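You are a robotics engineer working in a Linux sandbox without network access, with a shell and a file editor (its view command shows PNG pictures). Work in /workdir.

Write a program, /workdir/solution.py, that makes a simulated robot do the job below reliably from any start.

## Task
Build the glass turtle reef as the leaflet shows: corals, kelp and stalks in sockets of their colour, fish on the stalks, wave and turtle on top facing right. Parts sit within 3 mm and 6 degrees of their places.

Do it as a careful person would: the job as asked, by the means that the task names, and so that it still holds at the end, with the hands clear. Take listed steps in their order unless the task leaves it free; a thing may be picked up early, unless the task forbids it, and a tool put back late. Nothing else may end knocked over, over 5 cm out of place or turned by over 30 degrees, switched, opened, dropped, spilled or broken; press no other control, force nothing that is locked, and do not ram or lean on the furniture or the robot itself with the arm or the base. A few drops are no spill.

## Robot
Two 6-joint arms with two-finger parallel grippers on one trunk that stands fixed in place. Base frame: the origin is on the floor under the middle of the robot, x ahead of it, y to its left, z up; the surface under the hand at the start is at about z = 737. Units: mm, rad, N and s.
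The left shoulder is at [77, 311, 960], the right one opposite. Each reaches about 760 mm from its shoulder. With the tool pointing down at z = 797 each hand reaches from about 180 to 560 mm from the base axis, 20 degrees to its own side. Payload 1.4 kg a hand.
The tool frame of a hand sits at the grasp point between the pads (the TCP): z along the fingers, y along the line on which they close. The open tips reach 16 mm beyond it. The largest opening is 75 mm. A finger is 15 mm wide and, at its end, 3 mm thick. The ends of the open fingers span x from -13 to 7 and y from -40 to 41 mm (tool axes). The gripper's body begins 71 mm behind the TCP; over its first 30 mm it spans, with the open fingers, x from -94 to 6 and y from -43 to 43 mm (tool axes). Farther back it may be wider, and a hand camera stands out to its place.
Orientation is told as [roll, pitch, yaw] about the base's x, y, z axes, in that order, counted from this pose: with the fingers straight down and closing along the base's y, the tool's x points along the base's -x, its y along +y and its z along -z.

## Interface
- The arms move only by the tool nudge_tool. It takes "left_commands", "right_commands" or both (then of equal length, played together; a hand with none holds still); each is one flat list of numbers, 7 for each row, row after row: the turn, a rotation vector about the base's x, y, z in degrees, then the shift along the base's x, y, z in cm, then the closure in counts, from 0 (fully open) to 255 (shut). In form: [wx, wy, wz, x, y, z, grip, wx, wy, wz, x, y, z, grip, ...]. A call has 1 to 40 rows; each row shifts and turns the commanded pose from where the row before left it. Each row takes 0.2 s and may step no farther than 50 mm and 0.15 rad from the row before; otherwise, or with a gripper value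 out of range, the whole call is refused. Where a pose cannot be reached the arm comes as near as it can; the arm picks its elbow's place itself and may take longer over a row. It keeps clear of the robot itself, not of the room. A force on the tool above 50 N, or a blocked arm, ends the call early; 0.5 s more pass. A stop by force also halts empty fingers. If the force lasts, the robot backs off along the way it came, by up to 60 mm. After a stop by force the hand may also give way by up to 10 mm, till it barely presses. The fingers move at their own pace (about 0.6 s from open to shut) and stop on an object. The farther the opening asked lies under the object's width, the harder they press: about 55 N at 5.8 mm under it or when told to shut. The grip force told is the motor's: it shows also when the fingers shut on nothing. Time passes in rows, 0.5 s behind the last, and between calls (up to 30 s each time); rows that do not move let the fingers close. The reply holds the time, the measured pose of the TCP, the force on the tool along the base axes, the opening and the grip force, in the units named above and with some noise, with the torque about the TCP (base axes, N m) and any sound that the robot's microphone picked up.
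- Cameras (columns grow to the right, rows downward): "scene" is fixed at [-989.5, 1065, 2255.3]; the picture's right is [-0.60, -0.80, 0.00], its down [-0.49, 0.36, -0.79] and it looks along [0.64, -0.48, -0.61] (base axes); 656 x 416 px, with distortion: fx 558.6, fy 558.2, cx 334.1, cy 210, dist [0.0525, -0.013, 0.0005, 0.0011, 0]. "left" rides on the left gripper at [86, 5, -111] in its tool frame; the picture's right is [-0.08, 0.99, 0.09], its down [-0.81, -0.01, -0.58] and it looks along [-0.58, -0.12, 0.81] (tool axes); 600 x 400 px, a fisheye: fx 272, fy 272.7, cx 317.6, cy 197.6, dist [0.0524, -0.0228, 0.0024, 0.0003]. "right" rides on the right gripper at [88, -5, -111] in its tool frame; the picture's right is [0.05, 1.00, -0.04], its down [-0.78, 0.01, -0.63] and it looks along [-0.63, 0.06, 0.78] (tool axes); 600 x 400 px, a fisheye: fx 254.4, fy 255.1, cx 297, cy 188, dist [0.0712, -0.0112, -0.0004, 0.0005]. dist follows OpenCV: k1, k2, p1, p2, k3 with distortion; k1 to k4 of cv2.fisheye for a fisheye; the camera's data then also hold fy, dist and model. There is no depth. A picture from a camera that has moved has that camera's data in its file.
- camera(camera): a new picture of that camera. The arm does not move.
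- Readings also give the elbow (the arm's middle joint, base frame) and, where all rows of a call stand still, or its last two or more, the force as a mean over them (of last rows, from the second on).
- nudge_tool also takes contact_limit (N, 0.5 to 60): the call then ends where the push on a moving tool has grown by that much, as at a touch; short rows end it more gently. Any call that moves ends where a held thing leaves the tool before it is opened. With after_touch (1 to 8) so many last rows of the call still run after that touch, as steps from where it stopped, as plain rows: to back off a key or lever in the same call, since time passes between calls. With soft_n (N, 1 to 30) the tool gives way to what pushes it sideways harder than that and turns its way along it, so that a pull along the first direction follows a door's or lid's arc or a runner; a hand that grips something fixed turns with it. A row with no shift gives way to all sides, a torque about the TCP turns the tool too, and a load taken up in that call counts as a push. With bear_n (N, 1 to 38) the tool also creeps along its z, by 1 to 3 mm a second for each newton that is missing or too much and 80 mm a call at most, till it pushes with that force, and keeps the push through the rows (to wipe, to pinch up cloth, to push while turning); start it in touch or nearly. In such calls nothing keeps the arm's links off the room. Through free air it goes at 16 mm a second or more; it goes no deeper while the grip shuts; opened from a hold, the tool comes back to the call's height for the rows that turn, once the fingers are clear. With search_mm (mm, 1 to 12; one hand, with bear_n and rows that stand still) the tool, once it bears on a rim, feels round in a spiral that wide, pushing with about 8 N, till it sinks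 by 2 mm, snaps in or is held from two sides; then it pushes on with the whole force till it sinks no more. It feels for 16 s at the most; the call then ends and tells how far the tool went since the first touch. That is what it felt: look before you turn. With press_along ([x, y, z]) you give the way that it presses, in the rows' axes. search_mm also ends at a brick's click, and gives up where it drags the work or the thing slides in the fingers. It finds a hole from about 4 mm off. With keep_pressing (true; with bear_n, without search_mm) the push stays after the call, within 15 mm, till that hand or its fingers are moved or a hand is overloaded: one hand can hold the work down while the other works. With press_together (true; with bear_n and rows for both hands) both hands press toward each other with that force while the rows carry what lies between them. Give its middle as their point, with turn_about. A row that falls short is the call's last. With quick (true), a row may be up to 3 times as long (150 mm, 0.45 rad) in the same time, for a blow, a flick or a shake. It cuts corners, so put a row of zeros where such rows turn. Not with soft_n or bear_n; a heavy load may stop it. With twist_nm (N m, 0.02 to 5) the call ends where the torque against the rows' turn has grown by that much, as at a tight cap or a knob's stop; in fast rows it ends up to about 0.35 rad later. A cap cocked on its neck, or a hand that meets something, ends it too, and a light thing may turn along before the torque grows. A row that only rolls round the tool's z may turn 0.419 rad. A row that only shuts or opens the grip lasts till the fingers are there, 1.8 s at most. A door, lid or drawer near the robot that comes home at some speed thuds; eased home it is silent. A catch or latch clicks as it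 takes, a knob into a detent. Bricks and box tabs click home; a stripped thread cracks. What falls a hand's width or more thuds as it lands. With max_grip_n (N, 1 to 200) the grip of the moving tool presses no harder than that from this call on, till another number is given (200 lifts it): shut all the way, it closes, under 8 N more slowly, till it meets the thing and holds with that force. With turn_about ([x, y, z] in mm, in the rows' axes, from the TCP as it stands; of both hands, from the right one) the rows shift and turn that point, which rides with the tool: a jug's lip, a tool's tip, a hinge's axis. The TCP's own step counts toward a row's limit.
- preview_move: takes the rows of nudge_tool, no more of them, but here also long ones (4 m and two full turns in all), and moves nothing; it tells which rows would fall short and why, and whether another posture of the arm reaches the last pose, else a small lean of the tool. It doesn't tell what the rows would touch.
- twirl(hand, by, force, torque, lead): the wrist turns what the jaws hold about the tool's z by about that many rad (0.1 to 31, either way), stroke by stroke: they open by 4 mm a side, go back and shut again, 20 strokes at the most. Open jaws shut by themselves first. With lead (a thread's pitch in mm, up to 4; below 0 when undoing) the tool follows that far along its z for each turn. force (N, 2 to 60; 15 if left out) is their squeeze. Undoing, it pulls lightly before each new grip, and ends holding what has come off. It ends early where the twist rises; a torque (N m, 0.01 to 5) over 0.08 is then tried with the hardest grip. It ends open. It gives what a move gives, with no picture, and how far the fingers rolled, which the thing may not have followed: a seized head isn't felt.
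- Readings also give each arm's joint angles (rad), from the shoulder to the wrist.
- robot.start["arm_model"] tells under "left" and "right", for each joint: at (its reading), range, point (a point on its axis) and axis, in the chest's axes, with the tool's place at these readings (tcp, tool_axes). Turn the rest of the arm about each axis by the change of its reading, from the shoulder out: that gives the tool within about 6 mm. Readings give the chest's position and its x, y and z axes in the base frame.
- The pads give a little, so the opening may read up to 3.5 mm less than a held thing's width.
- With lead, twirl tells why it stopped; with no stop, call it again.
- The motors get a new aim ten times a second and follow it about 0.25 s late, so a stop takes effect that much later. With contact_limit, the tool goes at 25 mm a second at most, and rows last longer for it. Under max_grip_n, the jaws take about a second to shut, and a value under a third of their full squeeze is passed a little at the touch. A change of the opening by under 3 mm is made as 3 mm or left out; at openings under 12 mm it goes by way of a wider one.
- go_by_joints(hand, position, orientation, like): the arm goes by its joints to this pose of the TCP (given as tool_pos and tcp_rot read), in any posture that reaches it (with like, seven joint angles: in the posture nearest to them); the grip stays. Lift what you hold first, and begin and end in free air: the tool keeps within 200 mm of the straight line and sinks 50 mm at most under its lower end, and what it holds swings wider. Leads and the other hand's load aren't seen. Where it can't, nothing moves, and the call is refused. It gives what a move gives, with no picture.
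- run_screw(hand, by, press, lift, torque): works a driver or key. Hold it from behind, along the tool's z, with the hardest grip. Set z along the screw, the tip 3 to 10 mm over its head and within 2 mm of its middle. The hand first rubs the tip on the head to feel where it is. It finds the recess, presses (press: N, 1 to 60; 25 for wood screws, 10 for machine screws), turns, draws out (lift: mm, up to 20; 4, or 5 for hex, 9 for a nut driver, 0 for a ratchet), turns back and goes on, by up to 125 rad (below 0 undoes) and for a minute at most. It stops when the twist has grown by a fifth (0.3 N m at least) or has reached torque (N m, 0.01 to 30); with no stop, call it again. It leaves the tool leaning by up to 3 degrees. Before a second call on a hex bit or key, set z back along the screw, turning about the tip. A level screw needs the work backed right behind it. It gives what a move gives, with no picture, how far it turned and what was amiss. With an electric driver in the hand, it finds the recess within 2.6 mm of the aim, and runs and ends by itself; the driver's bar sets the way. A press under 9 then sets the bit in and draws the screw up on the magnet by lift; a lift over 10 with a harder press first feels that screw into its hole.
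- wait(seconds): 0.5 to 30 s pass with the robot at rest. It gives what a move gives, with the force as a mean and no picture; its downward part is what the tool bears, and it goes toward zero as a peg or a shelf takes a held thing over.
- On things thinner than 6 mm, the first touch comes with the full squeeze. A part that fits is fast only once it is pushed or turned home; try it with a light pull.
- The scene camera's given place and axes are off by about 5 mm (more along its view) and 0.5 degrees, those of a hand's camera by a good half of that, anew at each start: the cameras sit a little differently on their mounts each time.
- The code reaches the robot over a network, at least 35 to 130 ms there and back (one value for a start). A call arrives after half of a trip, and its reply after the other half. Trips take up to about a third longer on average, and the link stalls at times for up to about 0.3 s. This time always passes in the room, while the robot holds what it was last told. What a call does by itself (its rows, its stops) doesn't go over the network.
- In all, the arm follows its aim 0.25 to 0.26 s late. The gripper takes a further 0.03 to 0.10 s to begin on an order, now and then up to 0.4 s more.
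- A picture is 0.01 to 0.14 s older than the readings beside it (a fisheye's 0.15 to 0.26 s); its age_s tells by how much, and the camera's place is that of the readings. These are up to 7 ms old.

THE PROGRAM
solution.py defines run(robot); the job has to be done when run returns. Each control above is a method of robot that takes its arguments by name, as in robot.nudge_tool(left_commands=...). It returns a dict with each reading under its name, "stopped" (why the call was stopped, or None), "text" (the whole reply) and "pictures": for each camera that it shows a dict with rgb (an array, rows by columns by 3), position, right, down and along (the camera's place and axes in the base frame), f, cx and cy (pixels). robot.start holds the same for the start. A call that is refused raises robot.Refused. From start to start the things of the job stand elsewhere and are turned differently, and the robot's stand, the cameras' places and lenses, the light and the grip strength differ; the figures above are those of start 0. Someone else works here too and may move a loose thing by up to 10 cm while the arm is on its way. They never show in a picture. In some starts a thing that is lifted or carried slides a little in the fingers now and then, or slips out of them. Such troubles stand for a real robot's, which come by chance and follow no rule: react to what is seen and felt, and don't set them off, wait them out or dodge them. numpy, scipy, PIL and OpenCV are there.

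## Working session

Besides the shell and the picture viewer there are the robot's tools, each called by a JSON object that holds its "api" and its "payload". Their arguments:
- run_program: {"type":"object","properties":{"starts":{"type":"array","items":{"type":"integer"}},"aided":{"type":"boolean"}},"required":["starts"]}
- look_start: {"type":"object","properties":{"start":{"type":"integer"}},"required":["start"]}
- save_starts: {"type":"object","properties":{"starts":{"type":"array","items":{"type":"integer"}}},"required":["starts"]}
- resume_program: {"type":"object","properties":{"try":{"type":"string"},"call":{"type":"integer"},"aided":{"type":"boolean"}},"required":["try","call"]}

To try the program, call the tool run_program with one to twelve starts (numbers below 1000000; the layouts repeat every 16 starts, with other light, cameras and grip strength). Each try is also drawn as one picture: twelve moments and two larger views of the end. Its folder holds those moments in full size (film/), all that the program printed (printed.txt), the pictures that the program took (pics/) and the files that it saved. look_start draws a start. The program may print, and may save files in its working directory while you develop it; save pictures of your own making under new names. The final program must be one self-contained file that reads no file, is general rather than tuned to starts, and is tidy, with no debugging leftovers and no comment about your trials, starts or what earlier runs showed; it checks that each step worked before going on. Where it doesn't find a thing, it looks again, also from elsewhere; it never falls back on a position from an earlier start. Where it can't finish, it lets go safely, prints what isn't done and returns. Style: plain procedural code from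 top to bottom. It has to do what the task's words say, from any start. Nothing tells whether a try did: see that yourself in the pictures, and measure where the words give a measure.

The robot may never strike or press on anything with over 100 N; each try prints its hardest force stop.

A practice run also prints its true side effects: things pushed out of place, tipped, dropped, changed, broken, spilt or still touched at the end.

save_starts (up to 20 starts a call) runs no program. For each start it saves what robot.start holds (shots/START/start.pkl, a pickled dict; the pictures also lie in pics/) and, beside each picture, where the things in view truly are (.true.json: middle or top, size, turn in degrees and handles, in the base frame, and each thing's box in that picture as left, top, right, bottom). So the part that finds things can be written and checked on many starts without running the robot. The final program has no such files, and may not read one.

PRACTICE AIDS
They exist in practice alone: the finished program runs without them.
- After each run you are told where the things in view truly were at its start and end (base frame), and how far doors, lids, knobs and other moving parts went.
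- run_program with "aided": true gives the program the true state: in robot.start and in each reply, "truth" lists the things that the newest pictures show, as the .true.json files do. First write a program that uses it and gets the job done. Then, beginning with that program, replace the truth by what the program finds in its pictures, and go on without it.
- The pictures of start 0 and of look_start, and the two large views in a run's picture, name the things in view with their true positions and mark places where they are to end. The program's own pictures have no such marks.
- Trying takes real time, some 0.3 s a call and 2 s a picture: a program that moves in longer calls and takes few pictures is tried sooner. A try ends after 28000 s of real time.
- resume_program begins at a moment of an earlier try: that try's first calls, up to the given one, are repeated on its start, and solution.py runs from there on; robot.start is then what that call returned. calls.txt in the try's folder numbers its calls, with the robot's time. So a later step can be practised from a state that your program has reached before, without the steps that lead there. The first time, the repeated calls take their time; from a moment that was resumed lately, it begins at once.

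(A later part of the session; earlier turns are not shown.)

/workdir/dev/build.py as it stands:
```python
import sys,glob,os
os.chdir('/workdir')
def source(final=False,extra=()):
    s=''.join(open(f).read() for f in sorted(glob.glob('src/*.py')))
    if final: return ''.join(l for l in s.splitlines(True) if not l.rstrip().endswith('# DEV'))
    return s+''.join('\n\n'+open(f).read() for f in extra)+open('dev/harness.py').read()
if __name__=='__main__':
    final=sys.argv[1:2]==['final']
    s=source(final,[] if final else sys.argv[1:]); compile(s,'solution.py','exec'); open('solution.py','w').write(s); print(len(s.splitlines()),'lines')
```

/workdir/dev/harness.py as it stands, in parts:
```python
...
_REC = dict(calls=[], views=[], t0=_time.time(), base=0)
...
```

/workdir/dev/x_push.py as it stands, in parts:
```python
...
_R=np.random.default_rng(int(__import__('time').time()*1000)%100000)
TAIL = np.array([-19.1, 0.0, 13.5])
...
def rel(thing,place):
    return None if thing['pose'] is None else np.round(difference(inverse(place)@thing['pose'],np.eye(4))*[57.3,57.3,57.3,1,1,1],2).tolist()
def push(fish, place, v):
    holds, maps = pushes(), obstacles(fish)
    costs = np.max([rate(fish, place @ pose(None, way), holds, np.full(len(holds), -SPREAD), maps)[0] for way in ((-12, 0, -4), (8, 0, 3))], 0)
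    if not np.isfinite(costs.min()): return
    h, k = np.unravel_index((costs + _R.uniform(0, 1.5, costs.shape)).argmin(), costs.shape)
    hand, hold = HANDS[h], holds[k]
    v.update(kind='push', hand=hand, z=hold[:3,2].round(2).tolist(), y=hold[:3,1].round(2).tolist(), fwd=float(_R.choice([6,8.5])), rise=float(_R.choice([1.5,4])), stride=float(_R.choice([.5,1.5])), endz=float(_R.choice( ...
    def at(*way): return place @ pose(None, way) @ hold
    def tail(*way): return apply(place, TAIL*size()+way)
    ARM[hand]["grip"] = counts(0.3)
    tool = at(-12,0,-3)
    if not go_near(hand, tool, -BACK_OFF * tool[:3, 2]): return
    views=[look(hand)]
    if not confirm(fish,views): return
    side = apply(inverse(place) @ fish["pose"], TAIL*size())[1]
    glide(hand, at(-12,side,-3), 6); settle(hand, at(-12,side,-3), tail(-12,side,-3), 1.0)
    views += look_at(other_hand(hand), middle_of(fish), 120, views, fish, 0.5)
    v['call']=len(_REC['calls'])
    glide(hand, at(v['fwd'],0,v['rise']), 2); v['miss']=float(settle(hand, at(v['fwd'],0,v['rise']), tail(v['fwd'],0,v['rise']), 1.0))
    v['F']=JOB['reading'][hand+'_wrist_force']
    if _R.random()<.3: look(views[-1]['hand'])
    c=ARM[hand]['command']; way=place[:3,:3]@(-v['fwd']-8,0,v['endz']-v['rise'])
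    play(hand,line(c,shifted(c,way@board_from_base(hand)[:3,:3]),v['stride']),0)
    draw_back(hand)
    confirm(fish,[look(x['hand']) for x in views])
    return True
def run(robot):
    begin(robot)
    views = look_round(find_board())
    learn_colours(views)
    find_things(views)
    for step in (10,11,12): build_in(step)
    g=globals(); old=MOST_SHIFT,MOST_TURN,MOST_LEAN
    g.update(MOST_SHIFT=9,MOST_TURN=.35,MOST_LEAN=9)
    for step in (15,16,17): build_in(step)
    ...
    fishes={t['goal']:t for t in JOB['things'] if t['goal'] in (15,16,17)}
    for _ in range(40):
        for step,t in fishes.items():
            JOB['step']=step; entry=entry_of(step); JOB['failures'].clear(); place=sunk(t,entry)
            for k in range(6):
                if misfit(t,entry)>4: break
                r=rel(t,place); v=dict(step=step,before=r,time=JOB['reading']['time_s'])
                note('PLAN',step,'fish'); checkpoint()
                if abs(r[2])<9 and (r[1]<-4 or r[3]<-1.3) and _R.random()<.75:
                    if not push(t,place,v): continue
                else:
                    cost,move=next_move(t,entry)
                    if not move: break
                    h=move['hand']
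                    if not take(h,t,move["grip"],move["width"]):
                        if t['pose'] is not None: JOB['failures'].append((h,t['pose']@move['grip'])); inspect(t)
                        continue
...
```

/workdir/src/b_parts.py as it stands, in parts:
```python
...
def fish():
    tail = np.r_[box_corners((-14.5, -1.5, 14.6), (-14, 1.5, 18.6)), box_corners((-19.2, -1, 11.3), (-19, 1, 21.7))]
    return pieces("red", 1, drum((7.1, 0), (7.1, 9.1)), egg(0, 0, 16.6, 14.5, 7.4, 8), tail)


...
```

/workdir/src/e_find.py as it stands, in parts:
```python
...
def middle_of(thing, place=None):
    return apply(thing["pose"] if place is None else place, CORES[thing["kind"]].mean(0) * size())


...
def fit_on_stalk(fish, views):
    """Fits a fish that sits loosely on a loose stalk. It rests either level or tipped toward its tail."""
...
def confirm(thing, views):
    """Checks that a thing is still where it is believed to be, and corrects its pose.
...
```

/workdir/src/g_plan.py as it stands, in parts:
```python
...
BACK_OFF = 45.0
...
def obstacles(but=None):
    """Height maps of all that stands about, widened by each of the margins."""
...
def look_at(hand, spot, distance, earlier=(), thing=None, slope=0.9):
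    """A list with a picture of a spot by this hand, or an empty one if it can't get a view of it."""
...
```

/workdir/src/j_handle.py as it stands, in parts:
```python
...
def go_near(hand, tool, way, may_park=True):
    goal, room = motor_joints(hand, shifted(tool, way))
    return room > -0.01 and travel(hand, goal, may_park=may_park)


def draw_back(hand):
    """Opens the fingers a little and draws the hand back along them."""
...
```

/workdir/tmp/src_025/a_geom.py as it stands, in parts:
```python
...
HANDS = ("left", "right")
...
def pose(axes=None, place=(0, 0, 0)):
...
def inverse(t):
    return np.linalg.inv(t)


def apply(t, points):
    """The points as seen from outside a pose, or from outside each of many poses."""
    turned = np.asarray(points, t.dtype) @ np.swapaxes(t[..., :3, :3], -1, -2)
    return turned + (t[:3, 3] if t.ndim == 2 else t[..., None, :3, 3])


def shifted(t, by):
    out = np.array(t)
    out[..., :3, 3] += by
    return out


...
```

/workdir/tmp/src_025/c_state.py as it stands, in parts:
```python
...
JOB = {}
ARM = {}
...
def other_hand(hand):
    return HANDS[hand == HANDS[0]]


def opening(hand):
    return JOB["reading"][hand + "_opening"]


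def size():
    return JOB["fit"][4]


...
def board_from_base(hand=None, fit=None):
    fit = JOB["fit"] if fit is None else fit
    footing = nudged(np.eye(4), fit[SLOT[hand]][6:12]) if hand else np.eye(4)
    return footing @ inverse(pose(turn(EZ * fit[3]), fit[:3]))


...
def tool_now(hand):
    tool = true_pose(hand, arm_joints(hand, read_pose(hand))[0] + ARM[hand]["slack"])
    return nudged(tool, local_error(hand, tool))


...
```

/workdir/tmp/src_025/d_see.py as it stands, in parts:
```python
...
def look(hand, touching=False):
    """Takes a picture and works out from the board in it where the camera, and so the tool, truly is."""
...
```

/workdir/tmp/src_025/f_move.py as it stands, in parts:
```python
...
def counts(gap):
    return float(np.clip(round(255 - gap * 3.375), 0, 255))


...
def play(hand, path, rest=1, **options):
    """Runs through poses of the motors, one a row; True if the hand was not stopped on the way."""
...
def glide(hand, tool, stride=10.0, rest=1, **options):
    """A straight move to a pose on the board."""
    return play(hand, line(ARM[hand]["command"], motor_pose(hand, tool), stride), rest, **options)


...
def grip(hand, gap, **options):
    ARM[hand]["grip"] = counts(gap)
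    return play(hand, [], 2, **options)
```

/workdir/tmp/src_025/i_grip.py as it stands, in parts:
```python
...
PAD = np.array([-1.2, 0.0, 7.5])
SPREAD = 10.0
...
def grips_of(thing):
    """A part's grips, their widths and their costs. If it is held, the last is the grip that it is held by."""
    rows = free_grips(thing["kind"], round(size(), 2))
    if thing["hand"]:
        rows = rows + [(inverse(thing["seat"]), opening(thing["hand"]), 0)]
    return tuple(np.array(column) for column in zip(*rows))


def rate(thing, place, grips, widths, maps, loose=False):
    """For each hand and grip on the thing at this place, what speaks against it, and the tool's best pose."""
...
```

```bash
cd /workdir && export OMP_NUM_THREADS=1 && cp dev/x_push.py tmp/x_push_028.py && python3 - <<'E'
s=open('dev/x_push.py').read()
a=s.index('def push(fish'); b=s.index('def run(robot)')
s=s[:a]+'''def creep(hand, tool, within):
    spot = apply(tool, PAD)
    for k in range(10):
        miss = spot - apply(tool_now(hand), PAD)
        if np.linalg.norm(miss * (1, 1, 0.4)) < within + 0.03 * k: break
        play(hand, [shifted(ARM[hand]["command"], np.clip(0.7 * miss, -2, 2) @ board_from_base(hand)[:3, :3])], 0)
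def push(fish, place, v):
    holds, widths, own = grips_of(fish); maps = obstacles(fish); holds, widths = holds[widths > 30], widths[widths > 30]
    costs = np.max([rate(fish, place @ pose(None, way), holds, widths, maps)[0] for way in ((-6, 0, 0), (10, 0, 2))], 0)
    if not np.isfinite(costs.min()): return
    h, k = np.unravel_index((costs + _R.uniform(0, 1, costs.shape)).argmin(), costs.shape)
    hand, hold, width = HANDS[h], holds[k], widths[0]
    v.update(kind='push', hand=hand, z=hold[:3,2].round(2).tolist(), y=hold[:3,1].round(2).tolist(), fwd=float(_R.choice([4.5,6.5])), rise=2, gap=float(_R.choice([4,10])), nose=float(_R.choice([0,1.5,3,4.5])))
    def at(*way): return place @ pose(None, way) @ hold
    def where(): return (apply(inverse(place)@tool_now(hand),PAD)-apply(hold,PAD)).round(2).tolist()
    ARM[hand]["grip"] = counts(width + SPREAD)
    tool = at(-5,0,0)
    if not go_near(hand, tool, -BACK_OFF * tool[:3, 2]): return
    views=[look(hand)]
    if not confirm(fish,views): return
    off = apply(inverse(place) @ fish["pose"], TAIL*size()) - TAIL*size()
    glide(hand, at(off[0],off[1],-1), 6); views=[look(hand)]; creep(hand, at(off[0],off[1],-1), 0.7)
    v['w0']=where(); v['off']=off.round(2).tolist()
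    views += look_at(other_hand(hand), middle_of(fish), 120, views, fish, 0.5)
    v['call']=len(_REC['calls'])
    if v['gap']<8: grip(hand,width+v['gap'])
    half=(opening(hand)-width)/2; v['half']=half
    glide(hand, at(v['fwd']+half-1,0,v['rise']), 2); creep(hand, at(v['fwd']+half,0,v['rise']), 0.7)
    v['F']=JOB['reading'][hand+'_wrist_force']; v['steps']=[]
    def see():
        p,_,share=fit_on_stalk(fish,[look(x['hand']) for x in views])
        if share>.3: fish['pose']=p
        v['steps'].append([where(),rel(fish,place),float(share)])
    see()
    glide(hand, at(v['nose']-half+3.5,0,1), 1.5) if v['fwd']+2*half-v['nose']>5 else 0
    for nose in np.arange(v['nose'],-1.6,-1.2):
        creep(hand, at(nose-half,0,1), 0.5); see()
        if rel(fish,place)[3]<1.2: break
    grip(hand,width+v['gap']+8)
    draw_back(hand)
    confirm(fish,[look(x['hand']) for x in views])
    return True
'''+s[b:]
s=s.replace("if abs(r[2])<9 and (r[1]<-4 or r[3]<-1.3) and _R.random()<.75:","if abs(r[2])<12 and (r[1]<-4 or abs(r[3])>1.5 or abs(r[2])>4.5) and _R.random()<.92:")
open('dev/x_push.py','w').write(s)
E
python3 dev/build.py dev/x_push.py
```

```text
2237 lines
```

{"api": "run_program", "payload": {"starts": [173,174,175,182,184,186,172,181]}}

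```text
start 173: the program ran to its end; ended at 1790 s after 1162 calls; force stops 0; side effects: reef fish is still touched; picture: runs/029_start173/film.png
truly, at the start (base frame, mm): brain coral middle [365.0, -241.0, 786.0], turned 16.0 degrees; anemone middle [461.0, 211.0, 788.0], turned -102.0 degrees; tube sponge middle [326.0, 199.0, 790.0], turned -4.0 degrees; fish stalk middle [432.0, -235.0, 796.0], turned 166.0 degrees; staghorn coral middle [452.0, 314.0, 791.0], turned 12.0 degrees; kelp frond middle [394.0, 205.0, 802.0], turned -112.0 degrees; tube sponge middle [317.0, 302.0, 790.0], turned -28.0 degrees; fish stalk middle [423.0, -132.0, 796.0], turned 137.0 degrees; staghorn coral middle [384.0, 308.0, 791.0], turned -119.0 degrees; kelp frond middle [491.0, -127.0, 802.0], turned 5.0 degrees; tube sponge middle [428.0, -184.0, 790.0], turned -70.0 degrees; fish stalk middle [332.0, -132.0, 794.0], turned 82.0 degrees; staghorn coral middle [500.0, -229.0, 791.0], turned 108.0 degrees; anemone middle [389.0, 256.0, 788.0], turned 138.0 degrees; brain coral middle [321.0, 251.0, 786.0], turned -156.0 degrees; little fish middle [246.0, 283.0, 782.0], turned -85.0 degrees
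truly, at the end (base frame, mm): brain coral middle [365.0, -241.0, 786.0], turned 16.0 degrees; anemone middle [461.0, 211.0, 788.0], turned -102.0 degrees; tube sponge middle [326.0, 199.0, 790.0], turned -4.0 degrees; fish stalk middle [415.0, -60.0, 799.0], turned 174.0 degrees; staghorn coral middle [452.0, 314.0, 791.0], turned 12.0 degrees; staghorn coral middle [384.0, 308.0, 791.0], turned -119.0 degrees; kelp frond middle [491.0, -127.0, 802.0], turned 5.0 degrees; tube sponge middle [428.0, -184.0, 790.0], turned -70.0 degrees; fish stalk middle [477.0, 41.0, 799.0], turned 120.0 degrees; staghorn coral middle [500.0, -229.0, 791.0], turned 108.0 degrees; little fish middle [477.0, 34.0, 834.0], turned 94.0 degrees; little fish middle [415.0, -60.0, 835.0], turned 6.0 degrees; breaking wave middle [188.0, 78.0, 771.0], turned -7.0 degrees; luminous sea turtle middle [266.0, -53.0, 784.0], turned -85.0 degrees; reef base middle [413.0, 37.0, 782.0], turned -85.0 degrees; reef board middle [360.0, 32.0, 764.0], turned -85.0 degrees

start 174: the program ran to its end; ended at 2019 s after 1321 calls; force stops 0; side effects: none; picture: runs/029_start174/film.png
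truly, at the start (base frame, mm): brain coral middle [357.0, 156.0, 773.0], turned -96.0 degrees; anemone middle [489.0, 95.0, 776.0], turned 140.0 degrees; tube sponge middle [464.0, -245.0, 778.0], turned -11.0 degrees; fish stalk middle [389.0, -363.0, 781.0], turned -115.0 degrees; staghorn coral middle [496.0, 198.0, 779.0], turned -137.0 degrees; kelp frond middle [393.0, -292.0, 789.0], turned 118.0 degrees; tube sponge middle [421.0, 99.0, 778.0], turned 148.0 degrees; fish stalk middle [396.0, -240.0, 784.0], turned 25.0 degrees; staghorn coral middle [321.0, -338.0, 779.0], turned 4.0 degrees; kelp frond middle [353.0, 105.0, 789.0], turned -47.0 degrees; tube sponge middle [361.0, 207.0, 778.0], turned -117.0 degrees; fish stalk middle [306.0, -247.0, 781.0], turned -47.0 degrees; staghorn coral middle [457.0, -348.0, 779.0], turned 104.0 degrees; anemone middle [425.0, 151.0, 776.0], turned -79.0 degrees; brain coral middle [429.0, 202.0, 773.0], turned -98.0 degrees; little fish middle [287.0, 200.0, 770.0], turned -94.0 degrees
truly, at the end (base frame, mm): brain coral middle [357.0, 156.0, 773.0], turned -96.0 degrees; anemone middle [489.0, 95.0, 776.0], turned 140.0 degrees; tube sponge middle [464.0, -245.0, 778.0], turned -11.0 degrees; fish stalk middle [397.0, -166.0, 787.0], turned 98.0 degrees; staghorn coral middle [497.0, 198.0, 779.0], turned -137.0 degrees; kelp frond middle [393.0, -292.0, 789.0], turned 118.0 degrees; tube sponge middle [421.0, 99.0, 778.0], turned 148.0 degrees; fish stalk middle [478.0, -75.0, 787.0], turned 152.0 degrees; staghorn coral middle [321.0, -338.0, 779.0], turned 4.0 degrees; kelp frond middle [353.0, 105.0, 789.0], turned -47.0 degrees; tube sponge middle [361.0, 207.0, 778.0], turned -117.0 degrees;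 fish stalk middle [414.0, 26.0, 787.0], turned 119.0 degrees; staghorn coral middle [457.0, -348.0, 779.0], turned 104.0 degrees; anemone middle [425.0, 151.0, 776.0], turned -79.0 degrees; brain coral middle [429.0, 202.0, 773.0], turned -98.0 degrees; little fish middle [421.0, 26.0, 822.0], turned 176.0 degrees

start 175: the program ran to its end; ended at 2144 s after 1391 calls; force stops 0; side effects: none; picture: runs/029_start175/film.png
truly, at the start (base frame, mm): brain coral middle [436.0, 367.0, 773.0], turned -38.0 degrees; anemone middle [500.0, 423.0, 775.0], turned -21.0 degrees; tube sponge middle [439.0, 316.0, 777.0], turned 29.0 degrees; fish stalk middle [537.0, -120.0, 783.0], turned -167.0 degrees; staghorn coral middle [598.0, -13.0, 778.0], turned 177.0 degrees; kelp frond middle [470.0, -125.0, 788.0], turned 146.0 degrees; tube sponge middle [432.0, 419.0, 777.0], turned 116.0 degrees; fish stalk middle [530.0, -18.0, 783.0], turned -69.0 degrees; staghorn coral middle [503.0, 372.0, 778.0], turned -112.0 degrees; kelp frond middle [534.0, -69.0, 788.0], turned -107.0 degrees; tube sponge middle [567.0, 428.0, 777.0], turned 109.0 degrees; fish stalk middle [463.0, -22.0, 783.0], turned -75.0 degrees; staghorn coral middle [605.0, -115.0, 778.0], turned -99.0 degrees; anemone middle [574.0, 325.0, 775.0], turned 148.0 degrees; brain coral middle [507.0, 320.0, 773.0], turned 24.0 degrees; little fish middle [360.0, 401.0, 769.0], turned -86.0 degrees
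truly, at the end (base frame, mm): brain coral middle [436.0, 367.0, 773.0], turned -38.0 degrees; anemone middle [500.0, 423.0, 775.0], turned -21.0 degrees; tube sponge middle [439.0, 316.0, 777.0], turned 29.0 degrees; fish stalk middle [508.0, 247.0, 786.0], turned -97.0 degrees; staghorn coral middle [598.0, -13.0, 778.0], turned 177.0 degrees; kelp frond middle [470.0, -125.0, 788.0], turned 146.0 degrees; tube sponge middle [432.0, 419.0, 777.0], turned 116.0 degrees; fish stalk middle [522.0, 58.0, 786.0], turned -58.0 degrees; staghorn coral middle [503.0, 372.0, 778.0], turned -112.0 degrees; kelp frond middle [534.0, -69.0, 788.0], turned -107.0 degrees; fish stalk middle [587.0, 157.0, 786.0], turned -44.0 degrees; staghorn coral middle [605.0, -115.0, 778.0], turned -99.0 degrees; anemone middle [575.0, 325.0, 775.0], turned 148.0 degrees; brain coral middle [507.0, 320.0, 773.0], turned 24.0 degrees; little fish middle [588.0, 154.0, 821.0], turned 97.0 degrees; little fish middle [512.0, 247.0, 821.0], turned -176.0 degrees

start 182: the program ran to its end; ended at 1920 s after 1261 calls; force stops 0; side effects: reef fish is still touched; picture: runs/029_start182/film.png
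truly, at the start (base frame, mm): brain coral middle [523.0, 110.0, 769.0], turned 65.0 degrees; anemone middle [459.0, 122.0, 771.0], turned -122.0 degrees; tube sponge middle [377.0, 37.0, 773.0], turned -145.0 degrees; fish stalk middle [364.0, -390.0, 779.0], turned 23.0 degrees; staghorn coral middle [300.0, -379.0, 774.0], turned -80.0 degrees; kelp frond middle [395.0, 134.0, 784.0], turned 79.0 degrees; tube sponge middle [441.0, 25.0, 773.0], turned 169.0 degrees; fish stalk middle [394.0, -277.0, 776.0], turned 101.0 degrees; staghorn coral middle [445.0, -306.0, 774.0], turned 148.0 degrees; kelp frond middle [386.0, 86.0, 784.0], turned 63.0 degrees; tube sponge middle [372.0, -343.0, 773.0], turned 146.0 degrees; fish stalk middle [318.0, -282.0, 779.0], turned -46.0 degrees; staghorn coral middle [505.0, 14.0, 774.0], turned -119.0 degrees; anemone middle [427.0, -402.0, 771.0], turned 0.0 degrees; brain coral middle [450.0, 74.0, 769.0], turned -94.0 degrees; little fish middle [324.0, 135.0, 765.0], turned -101.0 degrees
truly, at the end (base frame, mm): brain coral middle [523.0, 110.0, 769.0], turned 65.0 degrees; tube sponge middle [377.0, 37.0, 773.0], turned -145.0 degrees; fish stalk middle [474.0, -146.0, 782.0], turned 100.0 degrees; staghorn coral middle [300.0, -379.0, 774.0], turned -80.0 degrees; kelp frond middle [395.0, 134.0, 784.0], turned 79.0 degrees; tube sponge middle [441.0, 25.0, 773.0], turned 169.0 degrees; fish stalk middle [426.0, -44.0, 782.0], turned -47.0 degrees; staghorn coral middle [445.0, -306.0, 774.0], turned 148.0 degrees; kelp frond middle [386.0, 86.0, 784.0], turned 63.0 degrees; tube sponge middle [373.0, -343.0, 773.0], turned 146.0 degrees; fish stalk middle [389.0, -223.0, 782.0], turned -45.0 degrees; staghorn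 coral middle [505.0, 14.0, 774.0], turned -119.0 degrees; anemone middle [427.0, -402.0, 771.0], turned 0.0 degrees; little fish middle [432.0, -46.0, 815.0], turned 161.0 degrees; little fish middle [383.0, -221.0, 815.0], turned -11.0 degrees; little fish middle [471.0, -149.0, 815.0], turned 79.0 degrees

start 184: the program ran to its end; ended at 2148 s after 1440 calls; force stops 0; side effects: reef fish is still touched; picture: runs/029_start184/film.png
truly, at the start (base frame, mm): brain coral middle [435.0, -325.0, 783.0], turned -108.0 degrees; anemone middle [626.0, 86.0, 785.0], turned 17.0 degrees; tube sponge middle [581.0, -244.0, 787.0], turned 162.0 degrees; fish stalk middle [501.0, -334.0, 793.0], turned 173.0 degrees; staghorn coral middle [567.0, -343.0, 788.0], turned -89.0 degrees; kelp frond middle [560.0, 95.0, 798.0], turned 44.0 degrees; tube sponge middle [508.0, 205.0, 787.0], turned -109.0 degrees; fish stalk middle [524.0, -211.0, 790.0], turned 165.0 degrees; staghorn coral middle [494.0, 105.0, 788.0], turned 6.0 degrees; kelp frond middle [501.0, 155.0, 798.0], turned 52.0 degrees; tube sponge middle [574.0, 196.0, 787.0], turned -169.0 degrees; fish stalk middle [438.0, -201.0, 790.0], turned 77.0 degrees; staghorn coral middle [508.0, -285.0, 788.0], turned 85.0 degrees; anemone middle [640.0, 186.0, 785.0], turned -145.0 degrees; brain coral middle [567.0, 146.0, 783.0], turned -176.0 degrees; little fish middle [436.0, 202.0, 779.0], turned -98.0 degrees
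truly, at the end (base frame, mm): brain coral middle [435.0, -325.0, 783.0], turned -108.0 degrees; anemone middle [626.0, 86.0, 785.0], turned 17.0 degrees; tube sponge middle [581.0, -244.0, 787.0], turned 162.0 degrees; fish stalk middle [605.0, -78.0, 796.0], turned -167.0 degrees; staghorn coral middle [567.0, -343.0, 788.0], turned -89.0 degrees; kelp frond middle [560.0, 95.0, 798.0], turned 44.0 degrees; tube sponge middle [508.0, 205.0, 787.0], turned -109.0 degrees; fish stalk middle [549.0, 24.0, 796.0], turned 161.0 degrees; staghorn coral middle [494.0, 105.0, 788.0], turned 6.0 degrees; kelp frond middle [501.0, 154.0, 798.0], turned 50.0 degrees; tube sponge middle [574.0, 196.0, 787.0], turned -169.0 degrees; fish stalk middle [524.0, -163.0, 796.0], turned 161.0 degrees; staghorn coral middle [508.0, -285.0, 788.0], turned 85.0 degrees; anemone middle [640.0, 186.0, 785.0], turned -145.0 degrees; brain coral middle [567.0, 146.0, 783.0], turned -176.0 degrees; little fish middle [604.0, -81.0, 830.0], turned 75.0 degrees

start 186: the program ran to its end; ended at 2088 s after 1383 calls; force stops 0; side effects: reef fish is still touched; picture: runs/029_start186/film.png
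truly, at the start (base frame, mm): brain coral middle [477.0, -278.0, 773.0], turned 28.0 degrees; anemone middle [617.0, -277.0, 776.0], turned -176.0 degrees; tube sponge middle [616.0, -172.0, 778.0], turned 169.0 degrees; fish stalk middle [547.0, -278.0, 784.0], turned -41.0 degrees; staghorn coral middle [474.0, 177.0, 779.0], turned -50.0 degrees; kelp frond middle [613.0, 284.0, 790.0], turned -18.0 degrees; tube sponge middle [613.0, 178.0, 778.0], turned -156.0 degrees; fish stalk middle [553.0, -148.0, 781.0], turned 17.0 degrees; staghorn coral middle [473.0, 230.0, 779.0], turned -135.0 degrees; kelp frond middle [543.0, 177.0, 790.0], turned -132.0 degrees; tube sponge middle [546.0, -225.0, 778.0], turned -56.0 degrees; fish stalk middle [476.0, -173.0, 784.0], turned -124.0 degrees; staghorn coral middle [473.0, 283.0, 779.0], turned -152.0 degrees; anemone middle [543.0, 283.0, 776.0], turned -57.0 degrees; brain coral middle [543.0, 230.0, 773.0], turned -87.0 degrees; little fish middle [398.0, 269.0, 770.0], turned -90.0 degrees
truly, at the end (base frame, mm): brain coral middle [477.0, -278.0, 773.0], turned 28.0 degrees; anemone middle [617.0, -277.0, 776.0], turned -176.0 degrees; tube sponge middle [616.0, -172.0, 778.0], turned 169.0 degrees; fish stalk middle [616.0, 1.0, 787.0], turned -48.0 degrees; staghorn coral middle [474.0, 177.0, 779.0], turned -50.0 degrees; kelp frond middle [613.0, 284.0, 790.0], turned -18.0 degrees; tube sponge middle [613.0, 178.0, 778.0], turned -156.0 degrees; fish stalk middle [540.0, -96.0, 787.0], turned 12.0 degrees; staghorn coral middle [473.0, 230.0, 779.0], turned -135.0 degrees; kelp frond middle [544.0, 177.0, 790.0], turned -132.0 degrees; tube sponge middle [546.0, -225.0, 778.0], turned -56.0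 degrees; fish stalk middle [543.0, 101.0, 787.0], turned -124.0 degrees; staghorn coral middle [473.0, 283.0, 779.0], turned -152.0 degrees; anemone middle [543.0, 283.0, 776.0], turned -57.0 degrees; brain coral middle [543.0, 230.0, 773.0], turned -87.0 degrees; little fish middle [533.0, -95.0, 823.0], turned 0.0 degrees

start 172: the program ran to its end; ended at 2002 s after 1467 calls; force stops 0; side effects: none; picture: runs/029_start172/film.png
truly, at the start (base frame, mm): brain coral middle [561.0, 283.0, 778.0], turned -17.0 degrees; anemone middle [474.0, 367.0, 780.0], turned 32.0 degrees; tube sponge middle [420.0, 304.0, 782.0], turned 146.0 degrees; fish stalk middle [587.0, -155.0, 788.0], turned -151.0 degrees; staghorn coral middle [485.0, 318.0, 783.0], turned -171.0 degrees; kelp frond middle [431.0, 255.0, 793.0], turned -148.0 degrees; tube sponge middle [577.0, -106.0, 782.0], turned -106.0 degrees; fish stalk middle [566.0, -56.0, 788.0], turned -171.0 degrees; staghorn coral middle [496.0, 268.0, 783.0], turned 92.0 degrees; kelp frond middle [522.0, -169.0, 793.0], turned -30.0 degrees; tube sponge middle [409.0, 353.0, 782.0], turned 13.0 degrees; fish stalk middle [482.0, -75.0, 785.0], turned 16.0 degrees; staghorn coral middle [539.0, 381.0, 783.0], turned 79.0 degrees; anemone middle [631.0, -43.0, 780.0], turned -152.0 degrees; brain coral middle [652.0, -141.0, 778.0], turned 15.0 degrees; little fish middle [342.0, 326.0, 774.0], turned -88.0 degrees
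truly, at the end (base frame, mm): brain coral middle [561.0, 283.0, 778.0], turned 32.0 degrees; anemone middle [474.0, 367.0, 780.0], turned 32.0 degrees; tube sponge middle [420.0, 304.0, 782.0], turned 146.0 degrees; fish stalk middle [508.0, 198.0, 791.0], turned -179.0 degrees; staghorn coral middle [485.0, 318.0, 783.0], turned -171.0 degrees; kelp frond middle [431.0, 255.0, 793.0], turned -148.0 degrees; tube sponge middle [577.0, -106.0, 782.0], turned -106.0 degrees; fish stalk middle [547.0, 13.0, 791.0], turned -178.0 degrees; staghorn coral middle [496.0, 268.0, 783.0], turned 92.0 degrees; kelp frond middle [522.0, -169.0, 793.0], turned -30.0 degrees; tube sponge middle [409.0, 353.0, 782.0], turned 13.0 degrees; fish stalk middle [597.0, 121.0, 791.0], turned 16.0 degrees; staghorn coral middle [539.0, 381.0, 783.0], turned 79.0 degrees; anemone middle [631.0, -43.0, 780.0], turned -152.0 degrees; brain coral middle [652.0, -141.0, 778.0], turned 15.0 degrees; little fish middle [511.0, 198.0, 826.0], turned -178.0 degrees

start 181: the program ran to its end; ended at 2129 s after 1431 calls; force stops 0; side effects: none; picture: runs/029_start181/film.png
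truly, at the start (base frame, mm): brain coral middle [509.0, 112.0, 776.0], turned 125.0 degrees; anemone middle [550.0, 0.0, 778.0], turned 89.0 degrees; tube sponge middle [423.0, 30.0, 780.0], turned -114.0 degrees; fish stalk middle [391.0, -401.0, 786.0], turned -39.0 degrees; staghorn coral middle [477.0, -319.0, 781.0], turned -30.0 degrees; kelp frond middle [455.0, -415.0, 791.0], turned 94.0 degrees; tube sponge middle [327.0, -386.0, 780.0], turned 135.0 degrees; fish stalk middle [413.0, -304.0, 786.0], turned 59.0 degrees; staghorn coral middle [486.0, 15.0, 781.0], turned 67.0 degrees; kelp frond middle [497.0, 63.0, 791.0], turned 123.0 degrees; tube sponge middle [402.0, -353.0, 780.0], turned -119.0 degrees; fish stalk middle [349.0, -289.0, 786.0], turned 131.0 degrees; staghorn coral middle [445.0, 126.0, 781.0], turned -173.0 degrees; anemone middle [572.0, 97.0, 778.0], turned -41.0 degrees; brain coral middle [434.0, 78.0, 776.0], turned 129.0 degrees; little fish middle [374.0, 130.0, 773.0], turned -103.0 degrees
truly, at the end (base frame, mm): brain coral middle [509.0, 112.0, 776.0], turned 125.0 degrees; anemone middle [550.0, 1.0, 778.0], turned 89.0 degrees; tube sponge middle [423.0, 30.0, 780.0], turned -114.0 degrees; fish stalk middle [426.0, -233.0, 789.0], turned -46.0 degrees; staghorn coral middle [477.0, -319.0, 781.0], turned -30.0 degrees; kelp frond middle [455.0, -415.0, 791.0], turned 94.0 degrees; tube sponge middle [327.0, -386.0, 780.0], turned 135.0 degrees; fish stalk middle [468.0, -53.0, 789.0], turned -157.0 degrees; staghorn coral middle [486.0, 15.0, 781.0], turned 67.0 degrees; kelp frond middle [497.0, 64.0, 791.0], turned 123.0 degrees; tube sponge middle [402.0, -352.0, 780.0], turned -119.0 degrees; fish stalk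 middle [514.0, -159.0, 789.0], turned -53.0 degrees; staghorn coral middle [445.0, 127.0, 781.0], turned -173.0 degrees; anemone middle [572.0, 98.0, 778.0], turned -41.0 degrees; brain coral middle [434.0, 79.0, 776.0], turned 130.0 degrees; little fish middle [424.0, -233.0, 823.0], turned -8.0 degrees
```

```bash
cd /workdir && ls runs | tail -12 && cat dev/t_push.py && cat dev/x_push.py
```

```text
028_start182
028_start184
028_start186
028_start187
029_start172
029_start173
029_start174
029_start175
029_start181
029_start182
029_start184
029_start186
import glob,json,sys,numpy as np,collections
R=[]
for d in sorted(glob.glob('runs/%s_*'%sys.argv[1])):
    for l in open(d+'/notes.txt'):
        if ' EXP ' in l: R.append(dict(json.loads(l[l.index('{'):]),start=d[-3:]))
ok=lambda v:v['end'] is not None and v['end'][1]>-4.5 and v['end'][3]>-1.6
P=[v for v in R if v['kind']=='push']; O=[v for v in R if v['kind']=='old']
def by(L,f,name):
    g=collections.defaultdict(list)
    for v in L: g[f(v)].append(ok(v))
    print(name,' '.join('%s:%d/%d'%(k,sum(x),len(x)) for k,x in sorted(g.items())))
if __name__=='__main__':
    by(R,lambda v:v['kind'],'kind')
    for k in sys.argv[2:]: by(P,lambda v:v[k],k)
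    by(P,lambda v:(round(v['z'][0],1),round(abs(v['z'][1]),1),'edge' if abs(v['y'][0])<.1 else 'face'),'ori')
    by(P,lambda v:v['start']+'/'+str(v['step']),'push'); by(O,lambda v:v['start']+'/'+str(v['step']),'old')
    print('yaw change',np.percentile([abs(v['end'][2]-v['before'][2]) for v in P if v['end']],[25,50,75,90]),'yaw end',np.percentile([abs(v['end'][2]) for v in P if v['end']],[25,50,75,90]))
_LIMIT=3000
import json as _json
_R=np.random.default_rng(int(__import__('time').time()*1000)%100000)
TAIL = np.array([-19.1, 0.0, 13.5])
def pushes():
    leans = [(a, 0, 0) for a in range(-75, 76, 15)] + [(0, -a, 0) for a in range(15, 76, 15)]
    axes = np.array([turn(np.radians(lean)) @ tool_axes(k * np.pi / 2, 0) for lean in leans for k in range(4)])
    axes = axes[axes[:, 0, 0] > -0.1]
    tips = (PAD[0], 0, 14.3) + np.sign(axes[:, 0].round(2)) * (6.9, 3.5, 0) - 6 * abs(axes[:, 1, 2:]) * EZ
    return pose(axes, TAIL * size() - (axes @ tips[..., None])[..., 0])
def rel(thing,place):
    return None if thing['pose'] is None else np.round(difference(inverse(place)@thing['pose'],np.eye(4))*[57.3,57.3,57.3,1,1,1],2).tolist()
def creep(hand, tool, within):
    spot = apply(tool, PAD)
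    for k in range(10):
        miss = spot - apply(tool_now(hand), PAD)
        if np.linalg.norm(miss * (1, 1, 0.4)) < within + 0.03 * k: break
        play(hand, [shifted(ARM[hand]["command"], np.clip(0.7 * miss, -2, 2) @ board_from_base(hand)[:3, :3])], 0)
def push(fish, place, v):
    holds, widths, own = grips_of(fish); maps = obstacles(fish); holds, widths = holds[widths > 30], widths[widths > 30]
    costs = np.max([rate(fish, place @ pose(None, way), holds, widths, maps)[0] for way in ((-6, 0, 0), (10, 0, 2))], 0)
    if not np.isfinite(costs.min()): return
    h, k = np.unravel_index((costs + _R.uniform(0, 1, costs.shape)).argmin(), costs.shape)
    hand, hold, width = HANDS[h], holds[k], widths[0]
    v.update(kind='push', hand=hand, z=hold[:3,2].round(2).tolist(), y=hold[:3,1].round(2).tolist(), fwd=float(_R.choice([4.5,6.5])), rise=2, gap=float(_R.choice([4,10])), nose=float(_R.choice([0,1.5,3,4.5])))
    def at(*way): return place @ pose(None, way) @ hold
    def where(): return (apply(inverse(place)@tool_now(hand),PAD)-apply(hold,PAD)).round(2).tolist()
    ARM[hand]["grip"] = counts(width + SPREAD)
    tool = at(-5,0,0)
    if not go_near(hand, tool, -BACK_OFF * tool[:3, 2]): return
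    views=[look(hand)]
    if not confirm(fish,views): return
    off = apply(inverse(place) @ fish["pose"], TAIL*size()) - TAIL*size()
    glide(hand, at(off[0],off[1],-1), 6); views=[look(hand)]; creep(hand, at(off[0],off[1],-1), 0.7)
    v['w0']=where(); v['off']=off.round(2).tolist()
    views += look_at(other_hand(hand), middle_of(fish), 120, views, fish, 0.5)
    v['call']=len(_REC['calls'])
    if v['gap']<8: grip(hand,width+v['gap'])
    half=(opening(hand)-width)/2; v['half']=half
    glide(hand, at(v['fwd']+half-1,0,v['rise']), 2); creep(hand, at(v['fwd']+half,0,v['rise']), 0.7)
    v['F']=JOB['reading'][hand+'_wrist_force']; v['steps']=[]
    def see():
        p,_,share=fit_on_stalk(fish,[look(x['hand']) for x in views])
        if share>.3: fish['pose']=p
        v['steps'].append([where(),rel(fish,place),float(share)])
    see()
    glide(hand, at(v['nose']-half+3.5,0,1), 1.5) if v['fwd']+2*half-v['nose']>5 else 0
    for nose in np.arange(v['nose'],-1.6,-1.2):
        creep(hand, at(nose-half,0,1), 0.5); see()
        if rel(fish,place)[3]<1.2: break
    grip(hand,width+v['gap']+8)
    draw_back(hand)
    confirm(fish,[look(x['hand']) for x in views])
    return True
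def run(robot):
    begin(robot)
    views = look_round(find_board())
    learn_colours(views)
    find_things(views)
    for step in (10,11,12): build_in(step)
    g=globals(); old=MOST_SHIFT,MOST_TURN,MOST_LEAN
    g.update(MOST_SHIFT=9,MOST_TURN=.35,MOST_LEAN=9)
    for step in (15,16,17): build_in(step)
    g.update(MOST_SHIFT=old[0],MOST_TURN=old[1],MOST_LEAN=old[2])
    fishes={t['goal']:t for t in JOB['things'] if t['goal'] in (15,16,17)}
    for _ in range(40):
        for step,t in fishes.items():
            JOB['step']=step; entry=entry_of(step); JOB['failures'].clear(); place=sunk(t,entry)
            for k in range(6):
                if misfit(t,entry)>4: break
                r=rel(t,place); v=dict(step=step,before=r,time=JOB['reading']['time_s'])
                note('PLAN',step,'fish'); checkpoint()
                if abs(r[2])<12 and (r[1]<-4 or abs(r[3])>1.5 or abs(r[2])>4.5) and _R.random()<.92:
                    if not push(t,place,v): continue
                else:
                    cost,move=next_move(t,entry)
                    if not move: break
                    h=move['hand']
                    if not take(h,t,move["grip"],move["width"]):
                        if t['pose'] is not None: JOB['failures'].append((h,t['pose']@move['grip'])); inspect(t)
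                        continue
                    if r[1]<-4:
                        v.update(kind='old',width=move['width']); vs=measure_held(h,t,middle_of(t)); stand_upright(h,t,place,sorted({x['hand'] for x in vs}) or [h])
                    else:
                        v.update(kind='tip'); aim=place@pose(turn(-EY*.17),(-3,0,.5))
                        glide(h,aim@inverse(t['seat']),2); settle(h,aim@inverse(t['seat']),aim[:3,3],1); draw_back(h)
                        if t['pose'] is not None:
                            vs=[look(h)]; confirm(t,vs+look_at(other_hand(h), middle_of(t), 120, vs, t, 0.5))
                v['end']=rel(t,place); note('EXP',_json.dumps(v))
```

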